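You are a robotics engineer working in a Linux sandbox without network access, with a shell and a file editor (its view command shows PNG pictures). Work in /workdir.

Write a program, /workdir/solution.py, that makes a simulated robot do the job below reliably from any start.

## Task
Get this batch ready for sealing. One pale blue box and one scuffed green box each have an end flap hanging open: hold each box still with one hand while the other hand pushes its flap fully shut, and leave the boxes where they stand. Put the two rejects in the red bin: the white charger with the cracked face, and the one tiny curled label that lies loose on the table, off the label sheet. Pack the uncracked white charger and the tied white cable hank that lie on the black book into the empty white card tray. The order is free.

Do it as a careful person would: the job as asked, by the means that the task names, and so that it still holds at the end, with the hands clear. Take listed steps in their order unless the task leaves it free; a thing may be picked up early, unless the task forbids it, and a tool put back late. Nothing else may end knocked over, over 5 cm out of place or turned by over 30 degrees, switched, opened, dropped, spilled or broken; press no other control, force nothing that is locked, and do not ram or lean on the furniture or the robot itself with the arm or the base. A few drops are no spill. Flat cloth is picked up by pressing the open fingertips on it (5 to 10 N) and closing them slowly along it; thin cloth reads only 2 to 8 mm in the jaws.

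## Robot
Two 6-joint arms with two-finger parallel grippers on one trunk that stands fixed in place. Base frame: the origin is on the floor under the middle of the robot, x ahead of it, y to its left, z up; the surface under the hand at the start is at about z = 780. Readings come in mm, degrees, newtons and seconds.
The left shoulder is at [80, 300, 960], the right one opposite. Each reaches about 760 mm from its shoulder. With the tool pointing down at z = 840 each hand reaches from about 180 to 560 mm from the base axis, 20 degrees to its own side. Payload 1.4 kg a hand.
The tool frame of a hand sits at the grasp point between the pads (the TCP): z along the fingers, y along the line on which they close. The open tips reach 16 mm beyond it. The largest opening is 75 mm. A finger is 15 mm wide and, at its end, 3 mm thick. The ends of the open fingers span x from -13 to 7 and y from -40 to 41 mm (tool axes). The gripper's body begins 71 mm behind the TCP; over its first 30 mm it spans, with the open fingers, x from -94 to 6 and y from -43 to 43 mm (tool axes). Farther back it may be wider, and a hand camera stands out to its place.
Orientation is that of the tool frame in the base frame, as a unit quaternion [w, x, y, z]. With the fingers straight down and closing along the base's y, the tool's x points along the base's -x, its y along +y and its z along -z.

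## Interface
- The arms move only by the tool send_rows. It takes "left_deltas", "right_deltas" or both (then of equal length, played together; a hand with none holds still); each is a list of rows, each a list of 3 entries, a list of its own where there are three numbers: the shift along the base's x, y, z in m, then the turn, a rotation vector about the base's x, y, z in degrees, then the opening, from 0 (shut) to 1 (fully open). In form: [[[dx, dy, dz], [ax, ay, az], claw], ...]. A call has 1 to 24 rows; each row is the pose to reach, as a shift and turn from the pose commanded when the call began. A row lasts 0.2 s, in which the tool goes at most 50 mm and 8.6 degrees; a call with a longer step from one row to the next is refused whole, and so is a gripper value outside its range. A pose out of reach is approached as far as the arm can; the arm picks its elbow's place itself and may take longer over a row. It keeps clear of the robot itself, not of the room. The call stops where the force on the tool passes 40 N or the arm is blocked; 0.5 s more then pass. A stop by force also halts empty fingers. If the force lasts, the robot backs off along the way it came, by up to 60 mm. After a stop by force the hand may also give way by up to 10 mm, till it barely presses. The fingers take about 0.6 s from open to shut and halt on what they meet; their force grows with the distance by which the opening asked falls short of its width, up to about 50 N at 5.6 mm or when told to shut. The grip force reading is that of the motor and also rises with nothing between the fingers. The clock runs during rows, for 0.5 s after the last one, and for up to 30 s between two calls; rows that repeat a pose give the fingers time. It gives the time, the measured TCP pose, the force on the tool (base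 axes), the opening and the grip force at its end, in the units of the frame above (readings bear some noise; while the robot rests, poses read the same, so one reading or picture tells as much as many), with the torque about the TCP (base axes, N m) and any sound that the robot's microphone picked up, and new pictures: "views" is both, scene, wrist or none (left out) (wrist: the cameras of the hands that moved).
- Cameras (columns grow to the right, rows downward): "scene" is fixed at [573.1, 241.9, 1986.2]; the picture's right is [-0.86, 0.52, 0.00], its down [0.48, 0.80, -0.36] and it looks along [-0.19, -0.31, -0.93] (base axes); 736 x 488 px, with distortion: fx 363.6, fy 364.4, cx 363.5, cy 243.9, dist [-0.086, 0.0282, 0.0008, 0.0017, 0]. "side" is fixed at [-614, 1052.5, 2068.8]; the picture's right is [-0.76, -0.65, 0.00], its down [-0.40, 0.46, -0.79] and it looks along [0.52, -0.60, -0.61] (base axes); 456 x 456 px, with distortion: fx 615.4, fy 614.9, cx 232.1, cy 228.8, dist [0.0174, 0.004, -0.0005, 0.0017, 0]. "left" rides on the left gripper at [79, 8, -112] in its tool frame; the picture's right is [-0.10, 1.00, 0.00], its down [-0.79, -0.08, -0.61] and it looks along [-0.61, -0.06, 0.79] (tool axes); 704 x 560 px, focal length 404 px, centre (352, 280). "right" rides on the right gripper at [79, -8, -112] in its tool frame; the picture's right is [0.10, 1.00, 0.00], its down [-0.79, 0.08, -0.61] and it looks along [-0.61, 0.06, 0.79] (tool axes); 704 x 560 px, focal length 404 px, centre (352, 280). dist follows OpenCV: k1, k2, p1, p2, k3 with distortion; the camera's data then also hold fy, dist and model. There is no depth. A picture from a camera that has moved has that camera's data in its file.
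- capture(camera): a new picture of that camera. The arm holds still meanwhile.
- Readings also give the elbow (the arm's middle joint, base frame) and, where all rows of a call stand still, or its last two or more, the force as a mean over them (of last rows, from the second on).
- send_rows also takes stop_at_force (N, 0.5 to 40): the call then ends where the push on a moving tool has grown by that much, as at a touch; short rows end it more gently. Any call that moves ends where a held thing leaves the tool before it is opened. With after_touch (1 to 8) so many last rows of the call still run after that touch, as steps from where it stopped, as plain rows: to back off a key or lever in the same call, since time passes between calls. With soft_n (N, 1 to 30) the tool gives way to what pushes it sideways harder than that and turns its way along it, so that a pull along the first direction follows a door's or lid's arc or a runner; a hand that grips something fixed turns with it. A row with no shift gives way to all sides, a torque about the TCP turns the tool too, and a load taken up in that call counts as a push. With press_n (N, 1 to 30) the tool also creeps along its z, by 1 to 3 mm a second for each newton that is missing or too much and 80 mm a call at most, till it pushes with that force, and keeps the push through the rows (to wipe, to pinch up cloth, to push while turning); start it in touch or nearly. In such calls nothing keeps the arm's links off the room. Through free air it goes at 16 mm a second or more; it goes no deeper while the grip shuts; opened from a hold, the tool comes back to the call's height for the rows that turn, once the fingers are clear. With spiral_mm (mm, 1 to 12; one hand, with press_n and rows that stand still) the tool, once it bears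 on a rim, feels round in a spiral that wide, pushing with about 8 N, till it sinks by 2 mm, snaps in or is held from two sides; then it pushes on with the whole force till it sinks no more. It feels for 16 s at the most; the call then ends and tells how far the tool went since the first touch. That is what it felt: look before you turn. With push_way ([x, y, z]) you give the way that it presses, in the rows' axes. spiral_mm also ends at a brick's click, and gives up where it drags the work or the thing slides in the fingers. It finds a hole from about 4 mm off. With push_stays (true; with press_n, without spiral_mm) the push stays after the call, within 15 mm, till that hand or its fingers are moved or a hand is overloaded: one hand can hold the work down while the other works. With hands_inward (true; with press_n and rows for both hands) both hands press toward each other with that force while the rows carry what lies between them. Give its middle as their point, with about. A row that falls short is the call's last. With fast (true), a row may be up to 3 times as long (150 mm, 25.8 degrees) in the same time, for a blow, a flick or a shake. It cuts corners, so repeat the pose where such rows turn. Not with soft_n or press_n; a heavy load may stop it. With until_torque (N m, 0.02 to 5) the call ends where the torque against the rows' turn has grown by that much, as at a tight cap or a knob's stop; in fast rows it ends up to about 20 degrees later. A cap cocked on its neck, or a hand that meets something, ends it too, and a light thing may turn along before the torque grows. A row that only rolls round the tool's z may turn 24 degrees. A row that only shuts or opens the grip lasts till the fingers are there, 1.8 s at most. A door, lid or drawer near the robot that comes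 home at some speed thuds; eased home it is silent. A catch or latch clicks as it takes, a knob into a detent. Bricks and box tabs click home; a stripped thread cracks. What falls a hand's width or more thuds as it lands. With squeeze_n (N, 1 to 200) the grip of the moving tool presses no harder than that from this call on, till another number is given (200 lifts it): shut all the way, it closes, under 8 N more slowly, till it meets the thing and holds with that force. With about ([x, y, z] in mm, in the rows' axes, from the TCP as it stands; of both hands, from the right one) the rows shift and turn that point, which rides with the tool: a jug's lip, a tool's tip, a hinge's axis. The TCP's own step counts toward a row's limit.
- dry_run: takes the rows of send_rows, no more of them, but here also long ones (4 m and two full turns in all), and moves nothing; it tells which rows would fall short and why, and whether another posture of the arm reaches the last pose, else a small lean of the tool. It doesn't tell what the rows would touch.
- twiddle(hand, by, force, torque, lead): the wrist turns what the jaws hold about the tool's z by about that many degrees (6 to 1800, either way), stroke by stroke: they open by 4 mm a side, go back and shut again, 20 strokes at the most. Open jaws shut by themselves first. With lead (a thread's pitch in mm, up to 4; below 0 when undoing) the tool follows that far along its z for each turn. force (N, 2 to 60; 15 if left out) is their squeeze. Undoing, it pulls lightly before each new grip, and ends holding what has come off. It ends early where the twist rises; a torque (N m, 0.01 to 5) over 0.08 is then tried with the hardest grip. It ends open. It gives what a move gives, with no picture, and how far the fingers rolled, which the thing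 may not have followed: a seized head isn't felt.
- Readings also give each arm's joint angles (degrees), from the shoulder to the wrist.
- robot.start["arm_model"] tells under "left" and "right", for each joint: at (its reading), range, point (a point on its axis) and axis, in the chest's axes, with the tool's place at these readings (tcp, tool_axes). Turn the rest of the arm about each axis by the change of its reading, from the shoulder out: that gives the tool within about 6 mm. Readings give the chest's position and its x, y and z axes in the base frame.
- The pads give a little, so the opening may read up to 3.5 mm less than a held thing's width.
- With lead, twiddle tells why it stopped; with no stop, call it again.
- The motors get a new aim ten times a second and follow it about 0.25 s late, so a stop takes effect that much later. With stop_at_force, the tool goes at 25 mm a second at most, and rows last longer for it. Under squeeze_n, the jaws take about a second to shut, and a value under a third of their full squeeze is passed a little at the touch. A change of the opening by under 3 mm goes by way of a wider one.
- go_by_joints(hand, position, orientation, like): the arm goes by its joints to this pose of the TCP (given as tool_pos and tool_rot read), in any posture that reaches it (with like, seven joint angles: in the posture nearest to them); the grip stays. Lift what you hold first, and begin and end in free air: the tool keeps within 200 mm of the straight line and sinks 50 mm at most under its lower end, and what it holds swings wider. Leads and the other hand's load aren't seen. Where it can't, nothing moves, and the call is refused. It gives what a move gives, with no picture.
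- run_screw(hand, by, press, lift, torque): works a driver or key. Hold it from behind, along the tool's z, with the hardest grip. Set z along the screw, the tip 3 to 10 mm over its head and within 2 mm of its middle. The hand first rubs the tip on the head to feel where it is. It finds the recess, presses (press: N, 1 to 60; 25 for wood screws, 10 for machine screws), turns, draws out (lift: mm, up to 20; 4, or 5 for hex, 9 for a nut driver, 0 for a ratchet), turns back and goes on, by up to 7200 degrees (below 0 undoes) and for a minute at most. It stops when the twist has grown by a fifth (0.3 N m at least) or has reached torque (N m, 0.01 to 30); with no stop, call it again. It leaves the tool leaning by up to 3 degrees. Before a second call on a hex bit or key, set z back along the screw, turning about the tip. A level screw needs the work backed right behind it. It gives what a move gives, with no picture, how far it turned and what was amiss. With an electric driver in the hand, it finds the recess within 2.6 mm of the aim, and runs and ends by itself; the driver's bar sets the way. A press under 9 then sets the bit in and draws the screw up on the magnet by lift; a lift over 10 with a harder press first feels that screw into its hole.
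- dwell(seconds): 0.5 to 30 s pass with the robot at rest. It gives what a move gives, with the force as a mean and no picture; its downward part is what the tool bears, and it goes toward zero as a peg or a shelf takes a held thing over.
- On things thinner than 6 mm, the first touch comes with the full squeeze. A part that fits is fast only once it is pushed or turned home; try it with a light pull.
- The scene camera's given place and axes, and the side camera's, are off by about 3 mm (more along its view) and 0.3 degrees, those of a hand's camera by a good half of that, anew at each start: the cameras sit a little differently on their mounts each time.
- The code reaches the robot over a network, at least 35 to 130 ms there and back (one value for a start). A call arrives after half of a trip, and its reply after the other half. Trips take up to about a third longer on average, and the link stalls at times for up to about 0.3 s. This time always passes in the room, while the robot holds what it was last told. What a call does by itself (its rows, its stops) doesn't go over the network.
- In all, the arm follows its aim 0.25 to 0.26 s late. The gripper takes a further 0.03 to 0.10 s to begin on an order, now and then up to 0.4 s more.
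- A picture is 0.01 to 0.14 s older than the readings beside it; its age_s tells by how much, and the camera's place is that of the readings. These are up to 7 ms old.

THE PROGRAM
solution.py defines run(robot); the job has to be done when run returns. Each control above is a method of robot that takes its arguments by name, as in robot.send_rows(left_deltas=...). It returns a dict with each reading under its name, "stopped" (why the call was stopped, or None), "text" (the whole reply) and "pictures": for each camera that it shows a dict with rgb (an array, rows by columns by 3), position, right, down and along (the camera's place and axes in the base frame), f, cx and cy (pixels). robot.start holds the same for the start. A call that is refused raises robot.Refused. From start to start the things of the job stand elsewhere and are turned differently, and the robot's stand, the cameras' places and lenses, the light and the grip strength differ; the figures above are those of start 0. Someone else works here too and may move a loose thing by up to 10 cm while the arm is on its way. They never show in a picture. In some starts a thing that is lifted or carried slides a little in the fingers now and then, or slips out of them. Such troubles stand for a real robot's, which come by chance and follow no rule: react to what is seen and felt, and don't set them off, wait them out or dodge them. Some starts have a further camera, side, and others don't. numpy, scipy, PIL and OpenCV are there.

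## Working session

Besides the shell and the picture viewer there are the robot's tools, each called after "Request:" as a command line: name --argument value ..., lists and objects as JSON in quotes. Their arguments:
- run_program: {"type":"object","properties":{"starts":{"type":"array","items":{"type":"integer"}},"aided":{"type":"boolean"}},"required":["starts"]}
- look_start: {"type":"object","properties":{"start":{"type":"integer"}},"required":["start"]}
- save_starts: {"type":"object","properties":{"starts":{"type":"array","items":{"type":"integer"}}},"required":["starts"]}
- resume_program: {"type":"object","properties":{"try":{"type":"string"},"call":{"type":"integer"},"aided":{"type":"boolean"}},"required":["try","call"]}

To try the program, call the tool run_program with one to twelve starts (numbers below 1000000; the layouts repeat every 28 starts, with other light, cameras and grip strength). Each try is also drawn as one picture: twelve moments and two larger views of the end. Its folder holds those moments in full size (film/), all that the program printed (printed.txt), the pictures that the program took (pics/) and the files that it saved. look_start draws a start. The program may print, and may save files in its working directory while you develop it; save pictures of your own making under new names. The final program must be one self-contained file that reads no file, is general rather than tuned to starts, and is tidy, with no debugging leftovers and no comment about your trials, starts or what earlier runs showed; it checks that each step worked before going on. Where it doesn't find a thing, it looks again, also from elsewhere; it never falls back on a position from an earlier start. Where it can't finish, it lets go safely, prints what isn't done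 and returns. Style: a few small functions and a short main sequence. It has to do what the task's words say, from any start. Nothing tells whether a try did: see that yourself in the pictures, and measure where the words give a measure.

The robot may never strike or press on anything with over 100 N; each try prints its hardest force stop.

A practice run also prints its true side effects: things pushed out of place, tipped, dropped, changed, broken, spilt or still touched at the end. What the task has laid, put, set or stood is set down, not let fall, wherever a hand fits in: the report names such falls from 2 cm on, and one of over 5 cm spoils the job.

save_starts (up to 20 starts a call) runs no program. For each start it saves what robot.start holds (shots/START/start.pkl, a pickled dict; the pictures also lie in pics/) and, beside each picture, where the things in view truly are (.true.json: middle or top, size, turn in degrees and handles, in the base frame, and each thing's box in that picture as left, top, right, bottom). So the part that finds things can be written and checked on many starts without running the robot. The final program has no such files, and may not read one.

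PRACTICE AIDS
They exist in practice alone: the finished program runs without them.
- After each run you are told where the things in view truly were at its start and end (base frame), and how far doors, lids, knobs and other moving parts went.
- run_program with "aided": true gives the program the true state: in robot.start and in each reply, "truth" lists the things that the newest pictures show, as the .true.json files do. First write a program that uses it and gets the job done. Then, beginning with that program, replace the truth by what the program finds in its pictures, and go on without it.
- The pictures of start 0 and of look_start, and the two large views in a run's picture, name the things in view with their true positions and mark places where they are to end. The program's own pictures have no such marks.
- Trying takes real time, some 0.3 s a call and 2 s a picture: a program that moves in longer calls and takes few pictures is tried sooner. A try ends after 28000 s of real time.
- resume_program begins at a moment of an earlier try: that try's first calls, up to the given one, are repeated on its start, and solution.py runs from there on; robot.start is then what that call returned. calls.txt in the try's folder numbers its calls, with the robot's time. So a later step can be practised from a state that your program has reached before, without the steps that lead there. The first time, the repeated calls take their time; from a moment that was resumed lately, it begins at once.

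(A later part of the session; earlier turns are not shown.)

```bash
cd /workdir; cat src/a_geo.py src/e_arm.py src/f_find.py
```

```text
"""Shuts two box flaps, bins two rejects and packs a tray.

Lengths are in mm and angles in degrees. A pose is a pair (position, rotation matrix); a
thing's place is (x, y, yaw). Things are found by matching block models to the pictures, and
the same matches correct the arms' readings, so all plans are made in true poses.
"""
import copy
import itertools
from collections import namedtuple
from contextlib import suppress
from functools import partial

import cv2
import numpy as np
from scipy.ndimage import gaussian_filter
from scipy.spatial import cKDTree
from scipy.spatial.transform import Rotation

TABLE = 780.
UP = np.array([0., 0., 1.])
SIDE = {'left': 1, 'right': -1}


class Trouble(Exception):
    """A step did not work; its job may be tried again."""


class Missing(Trouble):
    """A thing shows nowhere."""


# ---------------------------------------------------------------- geometry

def rot(axes, *angles):
    """Rotation matrices for turns about successive, moving axes."""
    angles = np.stack(np.broadcast_arrays(*angles), -1).astype(float)
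    matrices = Rotation.from_euler(axes.upper(), angles.reshape(-1, len(axes)), degrees=True)
    return matrices.as_matrix().reshape(angles.shape[:-1] + (3, 3))


def turn(vector):
    return Rotation.from_rotvec(vector, degrees=True).as_matrix()


def inverse(axes):
    return np.swapaxes(axes, -1, -2)


def turn_between(a, b):
    return Rotation.from_matrix(b @ inverse(a)).as_rotvec(degrees=True)


def apply(matrices, vectors):
    return (matrices @ np.asarray(vectors, float)[..., None])[..., 0]


def wrap(angle, period=360):
    return (angle + period / 2) % period - period / 2


def norm(vectors):
    return np.linalg.norm(vectors, axis=-1)


def grid(*axes):
    return np.stack(np.meshgrid(*axes, indexing='ij'), -1).reshape(-1, len(axes)).astype(float)


def span(limit, step):
    count = int(limit / step + 1e-6)
    return np.arange(-count, count + 1) * float(step)


def azimuth(vector):
    return np.degrees(np.arctan2(vector[..., 1], vector[..., 0]))


# ---------------------------------------------------------------- the things, as blocks

# Tones are (brightness, blueness, redness). A colour gives weights under which it stands out
# by about 1, its tone beside the table's, and how far that tone may stray.
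WHITE = (.9, 1.5, 0), (.6, .21, -.05), (1.1, .2, .2)
BLACK = (-.5, 3.2, 0), (-.5, .23, -.06), (.7, .2, .2)
BLUE = (.25, 1.25, -1.9), (.6, .35, -.2), (1.5, .25, .15)
GREEN = (.2, -1.3, -1.5), (.3, -.42, -.26), (1.5, .35, .2)
RED = (0, 0, 1.3), (-.3, -.2, .8), (1.5, .5, .5)

Block = namedtuple('Block', 'centre half axes colour dip rounding', defaults=[0, .01])
Flap = namedtuple('Flap', 'hinge length sense colour tab')


def block(x, y, z, colour=None, hinge=(0, 0, 0), angle=0):
    """A block over the given ranges (one number: from -n to n), turned about a hinge along x."""
    low, high = np.array([(-r, r) if np.isscalar(r) else r for r in (x, y, z)], float).T
    axes = rot('x', angle)
    return Block(hinge + axes @ ((low + high) / 2), (high - low) / 2, axes, colour)


def placed(blocks, place, base=TABLE):
    axes = rot('z', place[2])
    return [b._replace(centre=axes @ b.centre + (*place[:2], base), axes=axes @ b.axes) for b in blocks]


def strand(a, b):
    return placed([block(norm(b - a) / 2, 2, (2, 14), WHITE)], (*(a + b) / 2, azimuth(b - a)), 0)[0]


def folded_label(angle, height):
    """The label's two halves, printed side up at angle 0, with their fold at this height."""
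    return [block(6, y, 0, WHITE, (0, 0, height), angle + curl) for y, curl in (((0, 9), 0), ((-9, 0), -64))]


CHARGER = block(22.8, 25.7, (.2, 25.8), WHITE)._replace(rounding=5)
PINS = block(10.5, 44, (12, 14))
ON_EDGE = block(12.8, 24.3, (.2, 48.5), WHITE)._replace(rounding=5)
BIN_WALLS = [block(72, (-114, 110), (0, 4)), block(74, (104, 114), (0, 125)), block(72, (-114, -110), (0, 65)),
             *[block(x, (-115, 110), (0, 125)) for x in ((-74, -70), (70, 74))],
             *[block(x, (-117, -112), (0, 125)) for x in ((-74, -58), (58, 74))]]
SHAPES = {
    'blue box': [block(41.5, 66.5, (0, 61), BLUE)],
    'green box': [block(58.5, 75.5, (1.5, 35), GREEN), block(58.5, (-44.5, -4.5), (35, 35), WHITE)],
    'blue stack': [block(89, 67, (0, 122), BLUE)],
    'green stack': [block(58.5, 75.5, (0, 72), GREEN)],
    'book': [block(74.4, 105.2, (1.5, 12.6), BLACK)],
    'sheet': [block(70, 98.5, (0, .4), WHITE)],
    'tray': [block(54.5, 61, (0, 27), WHITE)],
    'bin': [block(73, 115, (0, 125), RED)._replace(dip=60)],
    **dict.fromkeys(('charger', 'cracked charger'), [CHARGER]),
    **dict.fromkeys(('charger on edge', 'cracked charger on edge'), [ON_EDGE]),
    'hank': [strand(side * a, side * b) for side in grid((-1, 1), (-1, 1))
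             for a, b in (((6, 6), (9.7, 25)), ((9.7, 25), (2.5, 42)))],
    'label': folded_label(0, 0),
    'label face down': folded_label(212, 4.8),
}
FLAPS = {'blue box': Flap((0, -66.5, 0), 60, 1, WHITE, 13),
         'green box': Flap((0, -75.5, 34.5), 33.7, -1, GREEN, 0)}
HANGING = 50.
# Things that do not look the same after half a turn.
ONE_WAY = (*FLAPS, 'label')
# The things to carry: as they lie at first, and as they may lie after a fall.
FORMS = {'charger': ('charger', 'charger on edge'), 'hank': ('hank',),
         'cracked charger': ('cracked charger', 'cracked charger on edge'), 'label': ('label', 'label face down')}
REJECTS = FORMS['cracked charger'] + FORMS['label']
GRIP_WIDTH = {'charger': 46, 'cracked charger': 46, 'charger on edge': 26, 'cracked charger on edge': 26,
              'hank': 18, 'label': 12, 'label face down': 12}
SUPPORTS = {'book': 13, 'tray': 2, 'bin': 4}
# What the hands keep clear of, where that differs from what the cameras see.
SOLIDS = {
    'blue stack': [block(99, 77, (0, 125))],
    'green stack': [block(67, 84, (0, 76))],
    'book': [block(75, 105, (-20, 8))],
    'tray': [block(x, 67, (-20, 27)) for x in ((-60, -52), (52, 60))]
            + [block(60, y, (-20, 27)) for y in ((-67, -59), (59, 67))],
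    'bin': [wall._replace(half=wall.half + (3, 3, 0)) for wall in BIN_WALLS[1:]],
    **dict.fromkeys(('charger', 'cracked charger'), [CHARGER, PINS]),
    **dict.fromkeys(('charger on edge', 'cracked charger on edge'), [ON_EDGE, block(1, 44, (12, 34))]),
    'hank': [block(11, 43, (1, 15))],
    'sheet': [],
}
ROOM = [block(2000, 2000, (0, TABLE - 5)), block((-100, 180), 430, (TABLE, 900))]


def shape(name, flap_angle=HANGING):
    if name not in FLAPS or flap_angle < 1:
        return SHAPES[name]
    hinge, length, sense, colour, tab = FLAPS[name]
    half, hung = SHAPES[name][0].half[0] - 1.5, (colour, hinge, sense * flap_angle)
    flap = [block(half, .3, sorted((0, sense * length)), *hung)]
    return SHAPES[name] + flap + [block(half - 2, (0, tab), (length, length), *hung)] * (tab > 0)


def size(name):
    """Half width, half length and height of a thing."""
    return np.max([abs(b.centre) + abs(b.axes) @ b.half for b in SHAPES[name]], 0)


def distance(points, b):
    """Signed distance of points from a block."""
    over = abs((points - b.centre) @ b.axes) - b.half
    return norm(np.maximum(over, 0)) + np.minimum(over.max(-1), 0)


def edges(b, spacing):
    """Short pieces of a block's edges: middle, half of the piece, and the two faces' normals."""
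    pieces = []
    for k, s, t in itertools.product(range(3), (-1, 1), (-1, 1)):
        along, one, two = np.roll(np.eye(3), -k, 0) * [[1], [s], [t]]
        count = int(np.ceil(2 * b.half[k] / spacing)) if b.half[k] > 2 else 0
        for i in range(count):
            middle = (one + two + along * ((2 * i + 1) / count - 1)) * b.half
            middle[2] -= b.dip * ((k, s, t) == (0, -1, 1))
            pieces.append((middle, along * b.half / count, one, two))
    return np.array(pieces).transpose(1, 0, 2)


def hidden(points, eye, b):
    """Whether a block lies between the eye and each point."""
    start = (eye - b.centre) @ b.axes
    ray = (points - eye) @ b.axes + 1e-9
    cuts = (np.array([-1, 1])[:, None, None] * np.maximum(b.half - 1, .01) - start) / ray
    enter, leave = cuts.min(0).max(-1), cuts.max(0).min(-1)
    return (enter < leave) & (enter < .99) & (leave > 0)


# ---------------------------------------------------------------- the arms

DOWN = np.diag([-1., 1., -1.])
WRIST = np.array([-44.2, 0., -166.1])
TIP = np.array([2., 0., 16.])
UPPER_ARM, FOREARM, NECK = 264., 252.2, 74.
# How the joints give, in N mm a degree, from the shoulder out.
STIFFNESS = (1400, 1400, 1400, 210, 175, 175)


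def root(hand):
    return np.array([60., 300. * SIDE[hand], 960.])


def facing(heading, tilt=0, lean=0):
    """The tool's axes when it points down, is tilted toward a heading and leans along its jaws."""
    return rot('zxy', heading, lean, -np.asarray(tilt)) @ DOWN


def arm_coords(hand, position, axes):
    """The wrist's bearing, radius and height, then its pitch, yaw and roll."""
    wrist = position + axes @ WRIST - root(hand)
    bearing = azimuth(wrist)
    angles = Rotation.from_matrix(rot('z', -bearing) @ axes @ DOWN).as_euler('YXZ', degrees=True)
    return np.concatenate([np.stack([bearing, norm(wrist[..., :2]), wrist[..., 2]], -1),
                           angles * (-1, 1, 1)], -1)


def arm_pose(hand, coords):
    bearing, radius, height, pitch, yaw, roll = np.asarray(coords, float).T
    axes = rot('z', bearing) @ rot('yxz', -pitch, yaw, roll) @ DOWN
    wrist = apply(rot('z', bearing), np.stack([radius, 0 * radius, height], -1))
    return root(hand) + wrist - axes @ WRIST, axes


def arm_plane(coords):
    """Distance from shoulder to neck, and the slopes of upper arm and forearm from upright."""
    pitch = np.radians(coords[..., 3])
    out, up = coords[..., 1] - 20 - NECK * np.sin(pitch), coords[..., 2] + NECK * np.cos(pitch)
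    reach = np.hypot(out, up)
    bend = np.arccos(np.clip((reach ** 2 - UPPER_ARM ** 2 - FOREARM ** 2) / (2 * UPPER_ARM * FOREARM), -1, 1))
    upper = np.arctan2(out, up) - np.arctan2(FOREARM * np.sin(bend), UPPER_ARM + FOREARM * np.cos(bend))
    return reach, np.degrees(upper), np.degrees(upper + bend)


def slack(coords):
    """How far, in degrees or mm, the arm stays from its nearest limit."""
    reach, upper, fore = arm_plane(coords)
    return np.min([512 - reach, 150 - (fore - upper), 87 - abs(166.2 - coords[..., 3] - fore),
                   85 - abs(coords[..., 4]), 116 - abs(coords[..., 5]), 110 - abs(coords[..., 0])], 0)


def joint_lines(hand, position, axes):
    """A point on each joint's axis, and that axis, from the shoulder out."""
    coords = arm_coords(hand, position, axes)
    plane = rot('z', coords[..., 0])
    neck = plane @ rot('y', -coords[..., 3])
    shoulder, wrist = root(hand) + 20 * plane[..., 0], position + axes @ WRIST
    elbow = shoulder + UPPER_ARM * (plane @ rot('y', arm_plane(coords)[1]))[..., 2]
    return [(root(hand), UP), (shoulder, plane[..., 1]), (elbow, plane[..., 1]),
            (wrist + NECK * neck[..., 2], plane[..., 1]), (wrist, neck[..., 0]), (wrist, axes[..., 2])]


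def swung(pose, lines):
    """A pose after turns about lines, each a point and a rotation vector, from the shoulder out."""
    position, axes = pose
    for point, vector in reversed(lines):
        spin = turn(vector)
        position, axes = point + apply(spin, position - point), spin @ axes
    return position, axes


def pressing(hand, pose, force):
    """The pose to ask for so that the soft joints press the fingertips straight down in this one."""
    tip = pose[0] + pose[1] @ TIP
    return swung(pose, [(point, axis * (np.cross(tip - point, -force * UP) * axis).sum(-1, keepdims=True) / stiffness)
                        for (point, axis), stiffness in zip(joint_lines(hand, *pose), STIFFNESS)])


def finger_sections(depths):
    """Rear edge, front edge and thickness of a finger at these depths along the tool's z."""
    return zip(depths, np.interp(depths, (-55, -25, 0, 16), (-95, -44, -18, -4)),
               np.full(len(depths), 6.), np.interp(depths, (-55, -25, -3, 16), (26, 15.5, 6.5, 3.3)))


def hand_hulls(width):
    """Corners of the convex parts of the hand that its own camera sees."""
    fingers = [np.array([(x, side * (width / 2 + y), z) for z, *xs, thick in finger_sections(depths)
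                         for x in xs for y in (0, thick)])
               for depths in ((17, -10), (-10, -55)) for side in (-1, 1)]
    return fingers + [grid((-95, 6), (-width / 2 - 26, width / 2 + 26), (-55, -70)),
                      grid((-95, 7), (-46, 46), (-62, -100))]


# ---------------------------------------------------------------- moving

class Arm:
    """One arm with its camera. It is given true poses and sends the rows that lead there."""

    def __init__(self, robot, world, hand):
        self.robot, self.world, self.hand = robot, world, hand
        self.other, self.load, self.opening, self.zero = None, None, 75, np.zeros(3)
        self.way_down, self.preload, self.berth = [], None, 2
        self.note(robot.start)
        picture, (position, axes) = Picture(robot.start['pictures'][hand]), self.reading
        self.eye = (picture.position - position) @ axes, axes.T @ picture.axes
        self.seen_from = self.reading

    def note(self, reply):
        w, x, y, z = reply[self.hand + '_tool_rot']
        self.reading = np.array(reply[self.hand + '_tool_pos']), Rotation.from_quat([x, y, z, w]).as_matrix()
        self.width, self.reply = reply[self.hand + '_width'], reply

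    @property
    def pose(self):
        return self.world.true_pose(self.hand, self.reading)

    def coords(self, pose):
        return arm_coords(self.hand, *self.world.reading(self.hand, pose))

    def posed(self, coords):
        return self.world.true_pose(self.hand, arm_pose(self.hand, coords))

    def send(self, poses, step=45, **options):
        """Goes through poses in rows no longer than step; tells why it was stopped, if it was.

        A stop ends the pressing of both arms.
        """
        path = [self.reading]
        for pose in poses:
            (position, axes), goal = path[-1], self.world.reading(self.hand, pose)
            shift, spin = goal[0] - position, turn_between(axes, goal[1])
            count = int(max(norm(shift) / step, norm(spin) / 8)) + 1
            path += [(position + shift * k / count, turn(spin * k / count) @ axes) for k in range(1, count + 1)]
        for first in range(0, len(path) - 1, 24):
            position, axes = path[first]
            rows = [[((p - position) / 1000).tolist(), turn_between(axes, a).tolist(), self.opening / 75]
                    for p, a in path[first + 1:first + 25]]
            reply = self.robot.send_rows(**{self.hand + '_deltas': rows}, **options)
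            self.note(reply)
            self.other.note(reply)
            self.check_load()
            if 'the other arm' in reply['text']:
                self.berth = self.other.berth = min(self.berth + 4, 18)
            if reply['stopped'] or 'out of reach' in reply['text']:
                self.preload = self.other.preload = None
                return reply['stopped'] or 'out of reach'
        return None

    def check_load(self):
        if self.load and (self.width < GRIP_WIDTH[self.load.name] - 13 or 'left the tool' in self.reply['text']):
            name, self.load = self.load.name, None
            self.world.lose(name, self.pose[0])
            raise Trouble('the %s slipped from the fingers' % name)

    def move(self, poses, step=45):
        """Goes through free air; tells whether the arm reached all the poses."""
        stopped = self.send(poses, step)
        if stopped and stopped != 'out of reach':
            raise Trouble('the %s hand was stopped: %s' % (self.hand, stopped))
        return not stopped

    def settle(self, pose, tolerance):
        """Works off what friction and sag leave between the hand and a pose in free air."""
        for _ in range(6):
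            miss = max(norm(self.pose[0] - pose[0]), norm(turn_between(self.pose[1], pose[1])))
            if miss < tolerance or not self.move([pose], 20):
                break
        if norm(self.pose[0] - pose[0]) > 20:
            raise Trouble('the %s hand does not get there' % self.hand)

    def creep(self, pose, way, give, **options):
        """Goes on to a pose along a way till the hand lags by give; tells how far it stays short.

        Once the hand bears on something, it only pushes straight on.
        """
        lag, limit = 0, np.inf
        for _ in range(5):
            short = way @ (pose[0] - self.pose[0])
            step = np.clip(short, 0, limit)
            position, axes = self.pose if lag > 7 else (pose[0] - short * way, pose[1])
            stopped = self.send([(position + step * way, axes)], 4.5, **options)
            miss = pose[0] - self.pose[0]
            lag, limit = lag + step - short + way @ miss + 15 * bool(stopped), 8
            if lag > give or (way @ miss < 1.8 and (lag > 7 or norm(np.cross(way, miss)) < 1.8)):
                break
        return way @ miss

    def travel(self, goal, opening=None):
        """Goes over everything to a pose. An empty hand takes the given opening on the way."""
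        self.leave()
        if opening is not None and not self.load:
            self.opening = opening
        for _ in range(3):
            if self.move(zip(*plan_route(self, goal, max(self.width, self.opening)))):
                return self.settle(goal, 6)
        if norm(self.pose[0] - goal[0]) > 20:
            raise Trouble('the %s hand does not get there' % self.hand)

    def press(self, touch, beyond):
        """Bears on what it touches in one pose by asking for one beyond it, till it leaves."""
        self.preload = touch[0] - beyond[0], touch[1] @ inverse(beyond[1])
        self.move([touch, beyond, beyond], 5)

    def leave(self):
        """Eases off and goes back up the way that the hand came down."""
        if self.preload:
            (shift, spin), self.preload = self.preload, None
            self.move([(self.pose[0] + shift, spin @ self.pose[1])], 6)
        if self.way_down:
            top, *lower = self.way_down
            self.move([pose for pose in lower[::-1] if pose[0][2] > self.pose[0][2]] + [top], 8)
            self.way_down = []
            self.settle(top, 10)

    def grip(self, opening, squeeze=200):
        self.opening = opening
        self.send([self.pose], squeeze_n=squeeze)

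    def rise(self, height):
        position, axes = self.pose
        self.move([self.posed(within_reach(self.coords((position + height * UP, axes))))], 15)

    def park(self):
        goal = self.posed((80 * SIDE[self.hand], 270, 190, 10, 0, 0))
        if norm(goal[0] - self.pose[0]) > 30:
            self.travel(goal)

    def capture(self):
        """A picture in the tool frame."""
        picture = Picture(self.robot.capture(camera=self.hand)['pictures'][self.hand])
        picture.position, picture.axes = self.eye
        picture.tones -= self.zero
        return picture

    def frame(self, picture, reading):
        """Sets a picture into the room, the hand blanked out; gives its camera's pose for any error."""
        def aim(error):
            position, axes = corrected(self.hand, reading, error)
            return position + axes @ self.eye[0], axes @ self.eye[1]

        picture.position, picture.axes = self.eye
        for hull in hand_hulls(self.width):
            picture.blank(hull, 4)
        if self.load:
            picture.blank(corners(self.load), 14)
        self.world.arm_moved(self.hand, self.seen_from, reading)
        self.seen_from = reading
        picture.position, picture.axes = aim(self.world.state[self.world.slot[self.hand]])
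        return aim

    def look(self):
        """A new picture, after learning from the landmarks in it."""
        picture = self.capture()
        self.world.observe(picture, self.hand, self.frame(picture, self.reading))
        return picture


def park(*arms):
    """Takes the arms out to their sides, whichever can go first."""
    for arm in arms * 2:
        with suppress(Trouble):
            arm.park()
# ---------------------------------------------------------------- finding

TABLE_AREA = np.array([(220, -740, -190), (820, 640, 190)])
SURVEY = {'left': (('book', 0), ('tray', -40), ('green box', 30), ('blue box', -20)),
          'right': (('blue box', 30), ('green box', -30), ('cracked charger', 40), ('bin', -20))}
# The likeness from which a thing counts as seen, and under which a container counts as gone.
SEEN = {'blue box': .42, 'green box': .42, 'blue stack': .3, 'green stack': .3, 'book': .42, 'sheet': .42,
        'tray': .45, 'bin': .6, 'hank': .38, 'label': .58, 'label face down': .8,
        **dict.fromkeys(FORMS['charger'] + FORMS['cracked charger'], .48)}
GONE = {'tray': .28, 'bin': .6}


def apart(a, b):
    """How far two places differ, a degree counting like a millimetre."""
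    return max(norm(a[:2] - b[:2]), abs(wrap(a[2] - b[2])))


def may_lie_on(name, under):
    return name in GRIP_WIDTH and under in (('bin',) if name in REJECTS else ('book', 'tray'))


def best_place(world, picture, name, area):
    """Where in an area a thing shows best, off the other things, and how well."""
    def allowed(points):
        if name in FLAPS:
            return np.max([norm(points - root(hand)[:2]) for hand in SIDE], 0) < 735
        others = [other for other in world.places if other != name and not may_lie_on(name, other)
                  and not may_lie_on(other, name)]
        return np.all([points[:, 0] > 200] + [world.beside(other, points) > 3 for other in others], 0)

    if name == 'bin':
        return locate_bin(picture, area)
    if name in FLAPS and name in world.places:
        area = np.c_[area[:, :2], around(world.places[name], 0, min(np.ptp(area[:, 2]) / 2, 60))[:, 2]]
    place, score = locate(picture, name, area, partial(world.support, name), world.flaps.get(name, 0), allowed)
    if name in world.places and name not in ONE_WAY:
        place[2] = world.places[name][2] + wrap(place[2] - world.places[name][2], 180)
    return place, score


def find(world, picture, name, area, strictness=1.):
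    """Takes a thing's place from a picture; tells whether it shows there."""
    place, score = best_place(world, picture, name, area)
    seen = score > strictness * SEEN[name]
    if seen:
        world.put(name, place)
    return seen


def in_place(world, picture, name):
    """Whether a landmark shows where it stood. Where it clearly shows better, it gets its new place."""
    known = world.places[name]
    there = best_place(world, picture, name, around(known, 7, 4))[1]
    place, score = best_place(world, picture, name, around(known, 120, 45))
    moved = apart(place, known) > 8 and score > max(SEEN[name], there + (.05 if name == 'bin' else .12))
    if moved:
        world.put(name, place)
    world.forget(world.slot[name], .98)
    return not moved and there > GONE.get(name, -1)


def scene_picture(robot, world):
    """A picture of the scene camera, its pose corrected, and that pose for any error."""
    picture = Picture(robot.capture(camera='scene')['pictures']['scene'])
    picture.tones -= table_tone([picture])
    position, axes = picture.position, picture.axes

    def aim(error):
        return position + error[3:], turn(error[:3]) @ axes

    picture.position, picture.axes = aim(world.state[world.slot['scene']])
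    return picture, aim


def overview(robot, world):
    """Finds the larger things in a picture of the scene camera."""
    picture, aim = scene_picture(robot, world)
    for name in ('blue box', 'green box', 'blue stack', 'green stack', 'book', 'sheet', 'tray', 'bin'):
        find(world, picture, name, TABLE_AREA)
    world.observe(picture, 'scene', aim)
    return picture


def survey(arm):
    """Looks at the landmarks from several sides, to learn the arm's errors and its camera's."""
    world, shots = arm.world, []
    for name, twist in SURVEY[arm.hand]:
        if name in world.places:
            with suppress(Trouble):
                arm.travel(plan_view(arm, world.point(name), twist), 75)
            shots.append((arm.capture(), arm.reading, name))
    mean = copy.copy(shots[0][0])
    mean.tones = np.mean([picture.tones for picture, *_ in shots], 0)
    arm.eye = arm.eye[0] + mount_shift(arm.hand, mean), arm.eye[1]
    for picture, reading, _ in shots:
        world.observe(picture, arm.hand, arm.frame(picture, reading))
    arm.zero = table_tone([picture for picture, *_ in shots])
    for picture, _, name in shots:
        picture.tones -= arm.zero
        if name in LANDMARKS:
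            in_place(world, picture, name)
    return shots[0][0]


def sight(arm, name, close=False):
    """Looks from where the hand is and updates a thing's place; tells whether it may still be there."""
    world = arm.world
    if name not in LANDMARKS:
        picture, place = arm.look(), world.places[name]
        return (world.screened(name, picture.position)
                or not close and find(world, picture, name, around(place, 120))
                or find(world, picture, name, around(place, 20 if close else 6, 25), .6))
    picture = arm.capture()
    aim = arm.frame(picture, arm.reading)
    steady = arm.other.preload is not None or in_place(world, picture, name)
    world.observe(picture, arm.hand, aim)
    return steady


def hints(arm, name):
    """Points to look at for a thing: where it was, what the scene camera shows, then all over."""
    world = arm.world
    if name in world.places:
        yield world.places[name][:2]
    elif world.trace is not None:
        yield world.trace
    if may_lie_on(name, 'book') and 'book' in world.places:
        yield from world.point('book', grid([0], (-55, 55), [0]))[:, :2]
    park(arm, arm.other)
    picture = scene_picture(arm.robot, world)[0]
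    if 'label' in name:
        others = set(world.places) - {name}
        yield from [point for point in specks(picture, TABLE_AREA)
                    if not any(world.beside(other, point[None])[0] < 8 for other in others)][:6]
    else:
        yield best_place(world, picture, name, TABLE_AREA)[0][:2]
    if may_lie_on(name, 'bin') and 'bin' in world.places and world.trace is not None:
        yield from world.point('bin', grid([0], (-60, 60), [0]))[:, :2]
    yield from grid((380, 560), np.arange(550, -250, -180) * SIDE[arm.hand])


def look_for(arm, forms, point):
    """Looks at a point, and once more at a doubtful find. Gives the form that shows, if one does."""
    world = arm.world
    for _ in range(2):
        arm.travel(plan_view(arm, np.r_[point, TABLE]), 75)
        picture = arm.look()
        fits = {form: best_place(world, picture, form, around(point, 130)) for form in forms}
        form = max(fits, key=lambda form: fits[form][1] / SEEN[form])
        place, score = fits[form]
        fell_here = world.trace is not None and norm(place[:2] - world.trace) < 60
        if score > SEEN[form] * (.85 if fell_here else 1):
            world.put(form, place)
            return form
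        if score < .8 * SEEN[form] or norm(place[:2] - point) < 20:
            break
        point = place[:2]
    return None


def search(arm, *forms):
    """Finds a thing anew and gives its form. The bin is too large for a hand's camera to show both its ends."""
    if forms == ('bin',):
        park(arm, arm.other)
        if find(arm.world, scene_picture(arm.robot, arm.world)[0], 'bin', TABLE_AREA):
            return 'bin'
    for point in hints(arm, forms[0]):
        with suppress(Trouble):
            if form := look_for(arm, forms, point):
                return form
    raise Missing('the %s was not found' % forms[0])


def lies_there(world, picture, name, container):
    """Whether something stands out from the red of the bin, or the tray's even floor, where a thing should lie."""
    xs, ys = (span(max(half + 4, 30 * (container == 'bin'), 20), 1) for half in size(name)[:2])
    points = world.point(name, grid(xs, ys, [size(name)[2] / 2]))
    tones = picture.at(points).reshape(len(xs), len(ys), 3)
    if container == 'bin':
        pale = (tones[..., 2].ravel() < .25) & (world.beside('bin', points) < -5)
        return pale.sum() > size(name)[:2].prod() / 4
    detail = norm(tones - gaussian_filter(tones, (3, 3, 0))).ravel() > .15
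    for wall in placed(SOLIDS[container], world.places[container]):
        detail &= ~hidden(points, picture.position, wall._replace(half=wall.half + 6))
    return detail.sum() > 30


def clings(picture, width):
    """Whether a picture in the tool frame shows something at the fingertips that is paler than they, and not red."""
    tones = picture.at(grid(span(8, 1) - 1, span(width / 2 + 12, 1), [TIP[2]]))
    fingers = picture.at(grid([3], np.array([-1, 1]) * (width / 2 + 4), (-20, -12, -4)))
    return ((tones[:, 2] < .3) & (tones[:, 0] > np.median(fingers[:, 0]) + .4)).sum() > 10


def shows_shut(world, picture, name):
    """Whether a box's colour covers its end up to the top, and nothing of the table before it."""
    half_x, half_y, top = size(name)
    rows = [(-half_y - 7, 0)] + [(-half_y, z) for z in np.linspace(top / 2, top - 5, 4)]
    tones = picture.at(world.point(name, [grid(span(half_x - 10, 3), [y], [z]) for y, z in rows]))
    alike = match(tones, np.array(SHAPES[name][0].colour))
    coloured = (alike > .2).sum(1) > (alike <= .2).sum(1)
    return coloured[1:].all() and not coloured[0]
```

```bash
cd /workdir; cat src/d_plan.py; cat dev/wrap.py; cat dev/mk.sh
```

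```text
# ---------------------------------------------------------------- planning

# A plan holds poses from high above down to the goal, their cost, and the opening to come down with.
Plan = namedtuple('Plan', 'poses cost width')
# A held thing: its name, its origin and axes in the tool frame, and the plan that took it.
Load = namedtuple('Load', 'name origin axes plan')
PAD = np.array([-1., 0., 6.])
HOVER, HOLDING_FORCE = 8, 11


def corners(load):
    """Points all over a held thing, in the tool frame."""
    points = [grid(*[np.linspace(-h, h, 2 + int(h / 12)) for h in b.half]) @ b.axes.T + b.centre
              for b in SOLIDS.get(load.name, SHAPES[load.name])]
    return np.concatenate(points) @ load.axes.T + load.origin


def hand_balls(width, load=None):
    """The hand, and what it holds, as centres and radii in the tool frame."""
    fingers = [(x, side * (width / 2 + y), z, 0)
               for z, rear, front, thick in finger_sections((16, 9, 1, -8, -17, -26, -36, -46, -55))
               for x in np.linspace(rear, front, 2 + int((front - rear) / 24))
               for side in (-1, 1) for y in (0, thick)]
    balls = np.concatenate([
        fingers, grid(np.linspace(-91, 2, 7), np.linspace(-1, 1, 7) * (width / 2 + 22), [-62], [6]),
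        grid(np.linspace(-87, -2, 6), span(38, 19), (-76, -94), [9]),
        grid([-44], [0], (-115, -145, -175), [34]), grid((5, 25, 45, 65), [0], [-117], [11]),
        [(84, 0, -119, 19)]])
    balls[:, 3] += .03 * (16 - balls[:, 2])
    if load:
        balls = np.r_[balls, np.pad(corners(load), ((0, 0), (0, 1)))]
    return balls[:, :3], balls[:, 3]


def body_balls(hand, pose, balls):
    """The hand's balls at these poses, with those of wrist, forearm and upper arm."""
    _, (shoulder, _), (elbow, _), (neck, _), (wrist, ahead), _ = joint_lines(hand, *pose)
    arm = np.stack([wrist + 75 * ahead, wrist + 35 * ahead, *np.linspace(neck, elbow, 6),
                    *np.linspace(elbow, shoulder, 6)[1:-1]], 1)
    return (np.concatenate([balls[0] @ inverse(pose[1]) + pose[0][:, None], arm], 1),
            np.r_[balls[1], 42, 42, np.full(6, 51), np.full(4, 35)])


def bulk(arm, pose, balls):
    """An arm's balls as they truly lie, and as the robot's own guard reckons them from the readings."""
    guarded = np.r_[balls[0], [WRIST + (0, 0, 75)]], np.r_[balls[1], 55]
    return body_balls(arm.hand, pose, balls), body_balls(arm.hand, arm.world.reading(arm.hand, pose), guarded)


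def swept(arm, poses, width):
    """The bulk of an arm in all these poses, with its berth."""
    both = bulk(arm, tuple(map(np.array, zip(*poses))), hand_balls(width, arm.load))
    return [(centres.reshape(-1, 3), np.tile(radii, len(poses)) + berth)
            for (centres, radii), berth in zip(both, (6, arm.berth))]


def clearance(arm, pose, balls, obstacles, other=None):
    """The room, up to 30 mm, that the arm has at each pose, also from the other arm's bulk."""
    centres, radii = body_balls(arm.hand, pose, balls)
    gaps = np.full(centres.shape[:2], 30.) + radii
    for b in obstacles:
        near = centres[..., 2] < b.centre[2] + abs(b.axes[2]) @ b.half + gaps
        gaps[near] = np.minimum(gaps[near], distance(centres[near], b))
    room = (gaps - radii).min(1)
    for (centres, radii), (points, sizes) in zip(bulk(arm, pose, balls), other) if other else ():
        for group in (sizes < 36, sizes >= 36):
            gaps, index = cKDTree(points[group]).query(centres, distance_upper_bound=85 + sizes[group].max())
            room = np.minimum(room, (gaps - np.r_[sizes[group], 0][index] - radii).min(1))
    return room


def within_reach(coords):
    """The same arm coordinates, drawn in and pitched up as far as the arm's limits ask."""
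    coords = np.array(coords)
    for _ in range(3):
        pitch = np.radians(coords[..., 3])
        level = np.sqrt(np.maximum(496 ** 2 - (coords[..., 2] + NECK * np.cos(pitch)) ** 2, 0))
        coords[..., 1] = np.minimum(coords[..., 1], level + 20 + NECK * np.sin(pitch))
        coords[..., 3] = np.maximum(coords[..., 3], 87 - arm_plane(coords)[2])
    return coords


def stops(top, rim=0):
    """The stops on the way down past a top or a rim: each one's height over the goal, and how far
    it is drawn back toward the wrist. Drawn back, the camera sees the near side of a wide rim."""
    heights = np.r_[max(95, top + 40), top + 15, np.linspace(top + 3, 0, 3 + int(top / 50))]
    backs = np.maximum(heights - max(42, top - 40), 0)
    backs[:2] += rim
    heights[1:3] += rim / 10
    return list(zip(heights, backs))


def way_in(arm, positions, axes, halts):
    """Poses at these stops over goals. Those that are drawn back keep within the arm's reach."""
    poses = []
    for height, back in halts:
        pose = positions + height * UP - back * axes[..., 2] * (1, 1, 0), axes
        poses.append(arm.posed(within_reach(arm.coords(pose))) if back else pose)
    return poses


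def choose(arm, stages, cost, room):
    """The cheapest way through the stages, counting the wrist's turn, limits and tight room.

    stages(index) gives poses, the goal last, and room(index) the clearance, for some candidates.
    """
    def cramped(spare):
        return np.where(spare > 0, 16 * np.exp(-abs(spare) / 6), np.inf)

    index = np.flatnonzero(np.isfinite(cost))
    goals = stages(index)[-1]
    cost[index] += .03 * norm(turn_between(arm.pose[1], goals[1]))
    least = cost[index] + cramped(slack(arm.coords(goals)))
    index, least = index[np.argsort(least)], np.sort(least)
    best, lowest = None, np.inf
    for first in range(0, min(len(index), 6000), 100):
        if least[first] >= lowest:
            break
        batch = index[first:first + 100]
        free, spare = room(batch), np.min([slack(arm.coords(pose)) for pose in stages(batch)], 0)
        total = np.where(free > 0, cost[batch] + cramped(spare) + 30 * np.exp(-abs(free) / 3), np.inf)
        if total.min() < lowest:
            best, lowest = batch[total.argmin()], total.min()
    if best is None:
        raise Trouble('the %s hand has no way there' % arm.hand)
    return [(positions[0], axes[0]) for positions, axes in stages([best])], lowest


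def plan_descent(arm, positions, axes, cost, width, halts, obstacles):
    """The best of these goals to come down to from above."""
    balls = hand_balls(width, arm.load)

    def stages(index):
        return way_in(arm, positions[index], axes[index], halts)

    def room(index):
        return np.min([clearance(arm, pose, balls, obstacles) for pose in stages(index)], 0)

    return Plan(*choose(arm, stages, cost, room), width)


def plan_view(arm, target, twist=0):
    """A pose from which the hand's camera looks down on a point."""
    bearing = azimuth(target - root(arm.hand))
    twists, tilts, aways = grid(span(80, 10), np.arange(0, 51, 5), np.arange(70, 260, 15)).T
    axes = facing(bearing + twists, tilts)
    positions = target - axes[..., 2] * aways[:, None]
    obstacles, eyes = arm.world.obstacles(), positions + axes @ arm.eye[0]
    cost = .1 * abs(twists - twist) + .15 * abs(tilts - 10) + .05 * abs(aways - 145)
    for margin, price in ((0, 10), (12, 5)):
        cost += price * np.any([hidden(eyes, target + 8 * UP, b._replace(half=b.half + margin)) for b in obstacles], 0)
    tall = [b._replace(half=b.half + 25) for b in obstacles]
    return plan_descent(arm, positions, axes, cost, 75, [(0, 0)], tall).poses[0]


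def plan_grasp(arm, name, tilt_wanted):
    """A grasp from above, across the thing's width.

    The label is pinched by the faces of its raised half, or by its edges if it lies face down. So as not
    to rub it down for good, the fingertips stay off the table and the one under that half arrives first.
    """
    world, flat = arm.world, 'label' in name
    skews, tilts, leans = grid(np.arange(0, 360, 10 if flat else 180), np.arange(-20, 56, 5),
                               span(4 if flat else 16, 4)).T
    axes = facing(world.places[name][2] + skews + 90, tilts, leans)
    middle = world.point(name, (0, -2, 0) if flat else (0, 0, size(name)[2] / 2))
    positions = middle - axes @ (TIP if flat else PAD)
    if name == 'label':
        positions += 5.5 * axes[..., 1] * (axes[..., 1] @ rot('z', world.places[name][2])[:, 1:2])
    cost = (1 + flat) * (.25 * abs(tilts - tilt_wanted) + .9 * abs(leans))
    cost += .4 * abs(wrap(skews - 90 * (name == 'label'), 180))
    plans = []
    for gap, price in ((20, 0), (12, 5)):
        width = GRIP_WIDTH[name] + gap
        tips = grid((-4, 6), (-width / 2 - 2, width / 2 + 2), [16]) @ inverse(axes) + positions[:, None]
        lift = np.maximum(world.bases[name] + (.62 * size(name)[2] if flat else 3) - tips[..., 2].min(1), 0)
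        try:
            plans.append(plan_descent(arm, positions + lift[:, None] * UP, axes, cost + price, width,
                                      stops(size(name)[2]), world.obstacles()))
        except Trouble as trouble:
            failure = trouble
    if not plans:
        raise failure
    return min(plans, key=lambda plan: plan.cost)


def tray_spots(world, name):
    """Headings in the tray's axes, points for the thing's middle, and what each costs."""
    first = not any(world.holds('tray', other) for other in GRIP_WIDTH)
    quarter, skew, along, aside = grid((0, 90, 180, 270), span(12, 6), span(8, 8), span(39, 3)).T
    points = apply(rot('z', quarter), np.c_[along, aside, 0 * aside])
    wall = np.where(quarter % 180, *size('tray')[:2]) - GRIP_WIDTH[name] / 2 - 17
    cost = .2 * abs(skew) + .1 * abs(along) + first * (.8 * abs(abs(aside) - wall) - .8 * wall)
    return quarter + skew, points, np.where(abs(aside) > 5, cost, np.inf)


def bin_spots():
    """Headings in the bin's axes, points for the gripper's middle, and what each costs."""
    quarter, skew, x, y, drop = grid((0, 90, 180, 270), span(20, 10), span(10, 10), span(60, 15), (0, 14, 34)).T
    return quarter + skew, np.c_[x, y, drop], .1 * abs(skew) + .1 * abs(x) + .03 * abs(y) + 2 * drop


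def plan_set_down(arm, container):
    """A pose that sets the held thing on the floor of the tray or the bin.

    The label stays just off the floor, where the fingertips would glue it to themselves, and the finger
    on its sticky side should not be the higher one.
    """
    if not arm.load:
        raise Trouble('the %s hand has lost its load' % arm.hand)
    world, load, deep, sticky = arm.world, arm.load, container == 'bin', 'label' in arm.load.name
    headings, points, costs = bin_spots() if deep else tray_spots(world, load.name)
    slants = grid(np.arange(-10, 41, 10), span(16, 16)) if deep else grid(np.arange(0, 56, 5), span(30, 10))
    spot, slant = grid(np.flatnonzero(np.isfinite(costs)), np.arange(len(slants))).astype(int).T
    axes = facing(world.places[container][2] + headings[spot], *slants[slant].T)
    width = GRIP_WIDTH[load.name] + (20 if sticky else 7)
    held = corners(load)
    middle = (held.min(0) + held.max(0)) / 2
    positions = world.point(container, points[spot]) - axes @ ((-44, 0, -45) if deep else middle)
    tips = grid((-4, 6), (-width / 2 - 3, width / 2 + 3), [17.5])
    lowest = (axes[:, 2] @ np.r_[held, tips].T).min(1)
    positions[:, 2] = TABLE + SUPPORTS[container] + points[spot, 2] - lowest + 3 * sticky
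    fall = axes[:, 2] @ middle - lowest - size(load.name)[2] / 2
    cost = costs[spot] + fall * (.5 if deep else 1.2) + (.1 + .4 * sticky) * abs(slants[slant, 1])
    cost += sticky * 200 * np.maximum(-axes[:, 2, 1] * load.axes[1, 1], 0)
    halts = stops(size(container)[2], 0 if deep else 55)
    return plan_descent(arm, positions, axes, cost, width - 6, halts, world.obstacles())._replace(width=width)


def tilt_for(world, hand, container):
    """About the least tilt of the tool with which the hand reaches into a container."""
    tilts = np.arange(0, 51, 5)
    target = world.point(container, (0, 0, 20))
    axes = facing(azimuth(target - root(hand)), tilts)
    short = slack(arm_coords(hand, target - axes @ PAD, axes)) < 25
    return 0 if container == 'bin' else min(5 * short.sum(), 45)


def flap_track(name, angles):
    """Where, in a box's axes, a fingertip bears on the flap as it stands at these angles."""
    hinge, length, sense = FLAPS[name][:3]
    edge = apply(rot('x', sense * np.asarray(angles)), (0, 0, sense * length))
    return hinge + edge * ((1, 1, .7) if sense > 0 else .76) - 5 * UP * (sense > 0)


def plan_push(arm, name, other=None):
    """A way for the shut fingers to go tip first along the flap's arc, from above to shut."""
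    world, balls = arm.world, hand_balls(0)
    inward = rot('z', world.places[name][2])[:, 1]
    twists, tilts, leans, aside = grid(span(90, 10), np.arange(0, 56, 5), span(40, 10), span(15, 15)).T
    axes = facing(azimuth(inward) + twists, tilts, leans)
    fingers = balls[0][balls[1] < 1.3]
    forward = inward @ axes @ fingers.T
    lead = forward[:, fingers[:, 2] > 15].max(1) - forward[:, fingers[:, 2] < -5].max(1)
    offset = aside[:, None] * np.cross(inward, UP) - axes @ TIP - 3 * inward
    track = world.point(name, flap_track(name, np.linspace(HANGING + 18, 0, 9)))
    start = track[0] - 8 * inward
    obstacles = [b for b in world.obstacles() if not any(
        np.allclose(b.centre, part.centre) for part in world.blocks(name)[1:])]

    def stages(index):
        return (way_in(arm, start + offset[index], axes[index], [(70, 70), (0, 0)])
                + [(point + offset[index], axes[index]) for point in track])

    def room(index):
        poses = stages(index)
        poses = [poses[0], poses[1], poses[6], (poses[-1][0] - 7 * inward, poses[-1][1])]
        return np.min([clearance(arm, pose, balls, obstacles, other) for pose in poses], 0)

    cost = 3 * np.maximum(3 - lead, 0) + .03 * abs(twists) + .08 * abs(leans) + .1 * abs(aside) + .05 * tilts
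    return Plan(*choose(arm, stages, cost, room), 0)


def plan_hold(arm, name, other=None):
    """A way to press both fingertips on a box's top, clear of the other arm."""
    (half_x, half_y, top), balls, obstacles = size(name), hand_balls(24), arm.world.obstacles()
    headings, tilts, x, y = grid(np.arange(0, 360, 15), np.arange(0, 51, 5), span(half_x - 24, 17),
                                 span(half_y - 24, 14)).T
    axes = facing(headings, tilts)
    positions = arm.world.point(name, np.c_[x, y, np.full(len(x), top)]) - axes @ (5, 0, 16)

    def stages(index):
        touch = positions[index], axes[index]
        return way_in(arm, *touch, [(HOVER + 65, 65), (HOVER, 0)]) + [pressing(arm.hand, touch, HOLDING_FORCE)]

    def room(index):
        return np.min([clearance(arm, pose, balls, blocks, other)
                       for pose, blocks in zip(stages(index), (obstacles, obstacles, []))], 0)

    return Plan(*choose(arm, stages, .1 * tilts + .1 * abs(x) + .03 * abs(y), room), 24)


def plan_route(arm, goal, width):
    """The lowest way over everything from the present pose to a goal, in steps of one row."""
    hand, balls, obstacles = arm.hand, hand_balls(width, arm.load), arm.world.obstacles()
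    other = swept(arm.other, [arm.other.pose], arm.other.width)
    ends = np.array([arm.coords(arm.pose), arm.coords(goal)])
    cramped = min(clearance(arm, arm.posed(ends[:1]), balls, obstacles, other)[0], 0)
    best, widest = None, -np.inf
    for radius, level in itertools.product((np.inf, 260), (0, 40, 80, 130, 190)):
        over = ends.copy()
        over[:, 1] = np.minimum(ends[:, 1], radius)
        over[:, 2] = np.maximum(ends[:, 2], max(ends[:, 2].min() + level, min(ends[:, 2].max(), 150)))
        turns = [ends[0], *within_reach(over), ends[1]]
        coords = np.concatenate([rows_between(hand, a, b) for a, b in zip(turns, turns[1:])] + [ends[1:]])
        positions, axes = arm.posed(coords)
        wanted = np.minimum(norm(positions - arm.pose[0]) / 4 + cramped, norm(positions - goal[0]) / 4)
        room = (clearance(arm, (positions, axes), balls, obstacles, other) - np.minimum(wanted - 4, 22)).min()
        room = min(room, slack(coords).min() - min(slack(ends).min(), 4) + 3)
        if room > widest:
            best, widest = (positions, axes), room
        if room > 0:
            break
    if widest < -12:
        raise Trouble('the %s hand finds no free way' % hand)
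    return best


def rows_between(hand, a, b):
    positions, axes = arm_pose(hand, np.linspace(a, b, 41))
    steps = max(norm(np.diff(positions, axis=0)).max() / 32, norm(turn_between(axes[:-1], axes[1:])).max() / 6.5)
    return np.linspace(a, b, int(np.ceil(40 * steps - 1e-6)) + 1)[1:]




# ================= dev wrapper
import time, pickle, traceback
np.set_printoptions(precision=1, suppress=True, linewidth=220)
G = type('G', (), dict(n=0, clock=0, depth=0, looks=[], shots=[], rgb=None, arms={}))
def log(*a):
    print(*a, file=open('log.txt', 'a'))
class Proxy:
    def __init__(s, r): s.r = r; s.start = r.start; s.Refused = r.Refused
    def capture(s, **k):
        G.n += 1; G.shots.append(G.n); o = s.r.capture(**k); G.rgb = o['pictures'][k['camera']]; return o
    def send_rows(s, **k):
        G.n += 1; o = s.r.send_rows(**k); G.clock = o['clock']; return o
_pinit = Picture.__init__
def pinit(s, d):
    _pinit(s, d); s.rgb = d['rgb']; s.n = G.n
Picture.__init__ = pinit
_send = Arm.send
def send(s, poses, step=45, **o):
    poses = list(poses); h = s.hand; G.arms[h] = s
    try: r = _send(s, poses, step, **o)
    except Trouble:
        log('   %3d LOST' % G.n, s.pose[0], s.width, s.reply['stopped'], s.reply['text'][-300:] if not s.reply['stopped'] else ''); raise
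    extra = [l[:200] for l in s.reply['text'].split('\n') if not l.startswith(('left_', 'right_', 'chest', 'clock', 'left joints', 'right joints', 'truth'))]
    log('   %3d %5.1f' % (G.n, G.clock), h[0], len(poses), poses[-1][0], 'err', s.pose[0] - poses[-1][0], '%.1f' % norm(turn_between(s.pose[1], poses[-1][1])), 'F', np.array(s.reply[h + '_ft_force']), *(('H', s.other.pose[0], np.array(s.reply[s.other.hand + '_ft_force'])) if s.other.preload else ()), 'w', s.width, 'G' if o else '', extra or '')
    return r
Arm.send = send
def draw(im, pic, blocks, col, k=1):
    for b in blocks:
        if (b.centre - pic.position) @ pic.axes[:, 2] < 50 + .3 * b.half.max(): continue
        m, p, o, t = edges(b, 1000)
        for a, c in zip(m - p, m + p):
            u = pic.project(np.array([a, c]) @ b.axes.T + b.centre) * k
            cv2.line(im, tuple((u[0] * 8 - 4).astype(int)), tuple((u[1] * 8 - 4).astype(int)), col, 1, cv2.LINE_AA, 3)
def overlay(w, pic, cam):
    im = (255 * (pic.rgb[..., ::-1] / 255) ** .75).astype(np.uint8).copy()
    for n in w.places: draw(im, pic, w.blocks(n), (0, 255, 255) if n in LANDMARKS else (255, 0, 255))
    a = G.arms.get(cam)
    if a and a.load:
        p, R = a.pose
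        draw(im, pic, [b._replace(centre=p + R @ (a.load.origin + a.load.axes @ b.centre), axes=R @ a.load.axes @ b.axes) for b in SHAPES[a.load.name]], (0, 255, 0))
    cv2.imwrite('v%03d.jpg' % pic.n, im[:400] if cam != 'scene' else im); pic.cam = cam
_obs = World.observe
def obs(w, pic, cam, aim):
    sh = []; ff = w.fine_fit; p0, a0 = aim(w.state[w.slot[cam]])
    def spy(*a):
        o = ff(*a); sh.append((o[2], len(a[1]))); return o
    w.fine_fit = spy; ok = _obs(w, pic, cam, aim); del w.fine_fit
    at = np.array([0, 0, 140. if cam != 'scene' else 1200])
    log('  look', pic.n, cam, ok, '%.2f/%d' % (sh[-1] if sh else (0, 0)), 'jump', pic.position + pic.axes @ at - p0 - a0 @ at, '%.1f' % norm(turn_between(a0, pic.axes)))
    overlay(w, pic, cam); a = G.arms.get(cam)
    G.looks.append(dict(n=pic.n, k=G.shots.index(pic.n), cam=cam, position=pic.position, axes=pic.axes, world=copy.deepcopy(w.__dict__), arm=a and {k: v for k, v in a.__dict__.items() if k in ('hand', 'load', 'opening', 'zero', 'reading', 'width', 'eye')}))
    return ok
World.observe = obs
_bp = best_place
def best_place(w, pic, name, area):
    t = time.process_time(); o = _bp(w, pic, name, area)
    log('  best', pic.n, name, o[0], '%.2f' % o[1], 'd', o[0] - w.places[name] if name in w.places else '', '%.1fs' % (time.process_time() - t)); return o
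_find = find
def find(w, pic, *a):
    o = _find(w, pic, *a)
    if hasattr(pic, 'cam'): overlay(w, pic, pic.cam)
    return o
def traced(name):
    f = globals()[name]
    def g(*a, **k):
        t = time.process_time(); tag = [x if isinstance(x, str) else x.hand for x in a if isinstance(x, (str, Arm))]
        if name in ('survey', 'search', 'pick_up', 'set_down', 'shut_flap', 'put_back', 'hold_down', 'push_home'): log('>', name, *tag, '@%d' % G.n)
        try: o = f(*a, **k)
        except Trouble as e:
            log('!!', name, *tag, e); raise
        if isinstance(o, Plan):
            p, R = o.poses[-1]; e = Rotation.from_matrix(R @ DOWN).as_euler('ZXY', degrees=True)
            log('  ' + name, *tag, p, 'head %.0f tilt %.0f lean %.0f w %.0f cost %.0f slack %.0f' % (e[0], -e[2], e[1], o.width, o.cost, min(slack(a[0].coords(q)) for q in o.poses)), '%.1fs' % (time.process_time() - t))
        if name in ('mount_shift', 'lies_there', 'shows_shut', 'lower', 'in_place', 'clings'): log('  =' + name, o)
        return o
    globals()[name] = g
for n_ in TRACED if 'TRACED' in globals() else ('mount_shift', 'survey', 'search', 'pick_up', 'set_down', 'shut_flap', 'put_back', 'hold_down', 'push_home', 'clings', 'lies_there', 'shows_shut', 'lower', 'in_place', 'plan_route', 'plan_grasp', 'plan_set_down', 'plan_push', 'plan_hold'): traced(n_)
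_run = run
def run(robot):
    try: _run(Proxy(robot))
    except Exception:
        log(traceback.format_exc()); print(traceback.format_exc()[-600:])
    log('END calls', G.n, 'clock', G.clock, 'cpu %.0f' % time.process_time())
    for l in G.looks:
        if l['arm'] and l['arm']['load']: l['arm']['load'] = tuple(l['arm']['load'])[:3] + (None,)
    pickle.dump(G.looks, open('looks.pkl', 'wb'))
ONLY = None
_attempt = attempt
def attempt(arms, job, *a):
    if ONLY and not any(x in ONLY for x in a if isinstance(x, str)): return None
    return _attempt(arms, job, *a)
cd /workdir/src; python3 -c "
import glob
open('/workdir/dev/sol.py','w').write('\n\n'.join(open(f).read().rstrip('\n')+'\n' for f in sorted(glob.glob('[a-z]_*.py'))))"
cat /workdir/dev/sol.py /workdir/dev/wrap.py > /workdir/solution.py
```

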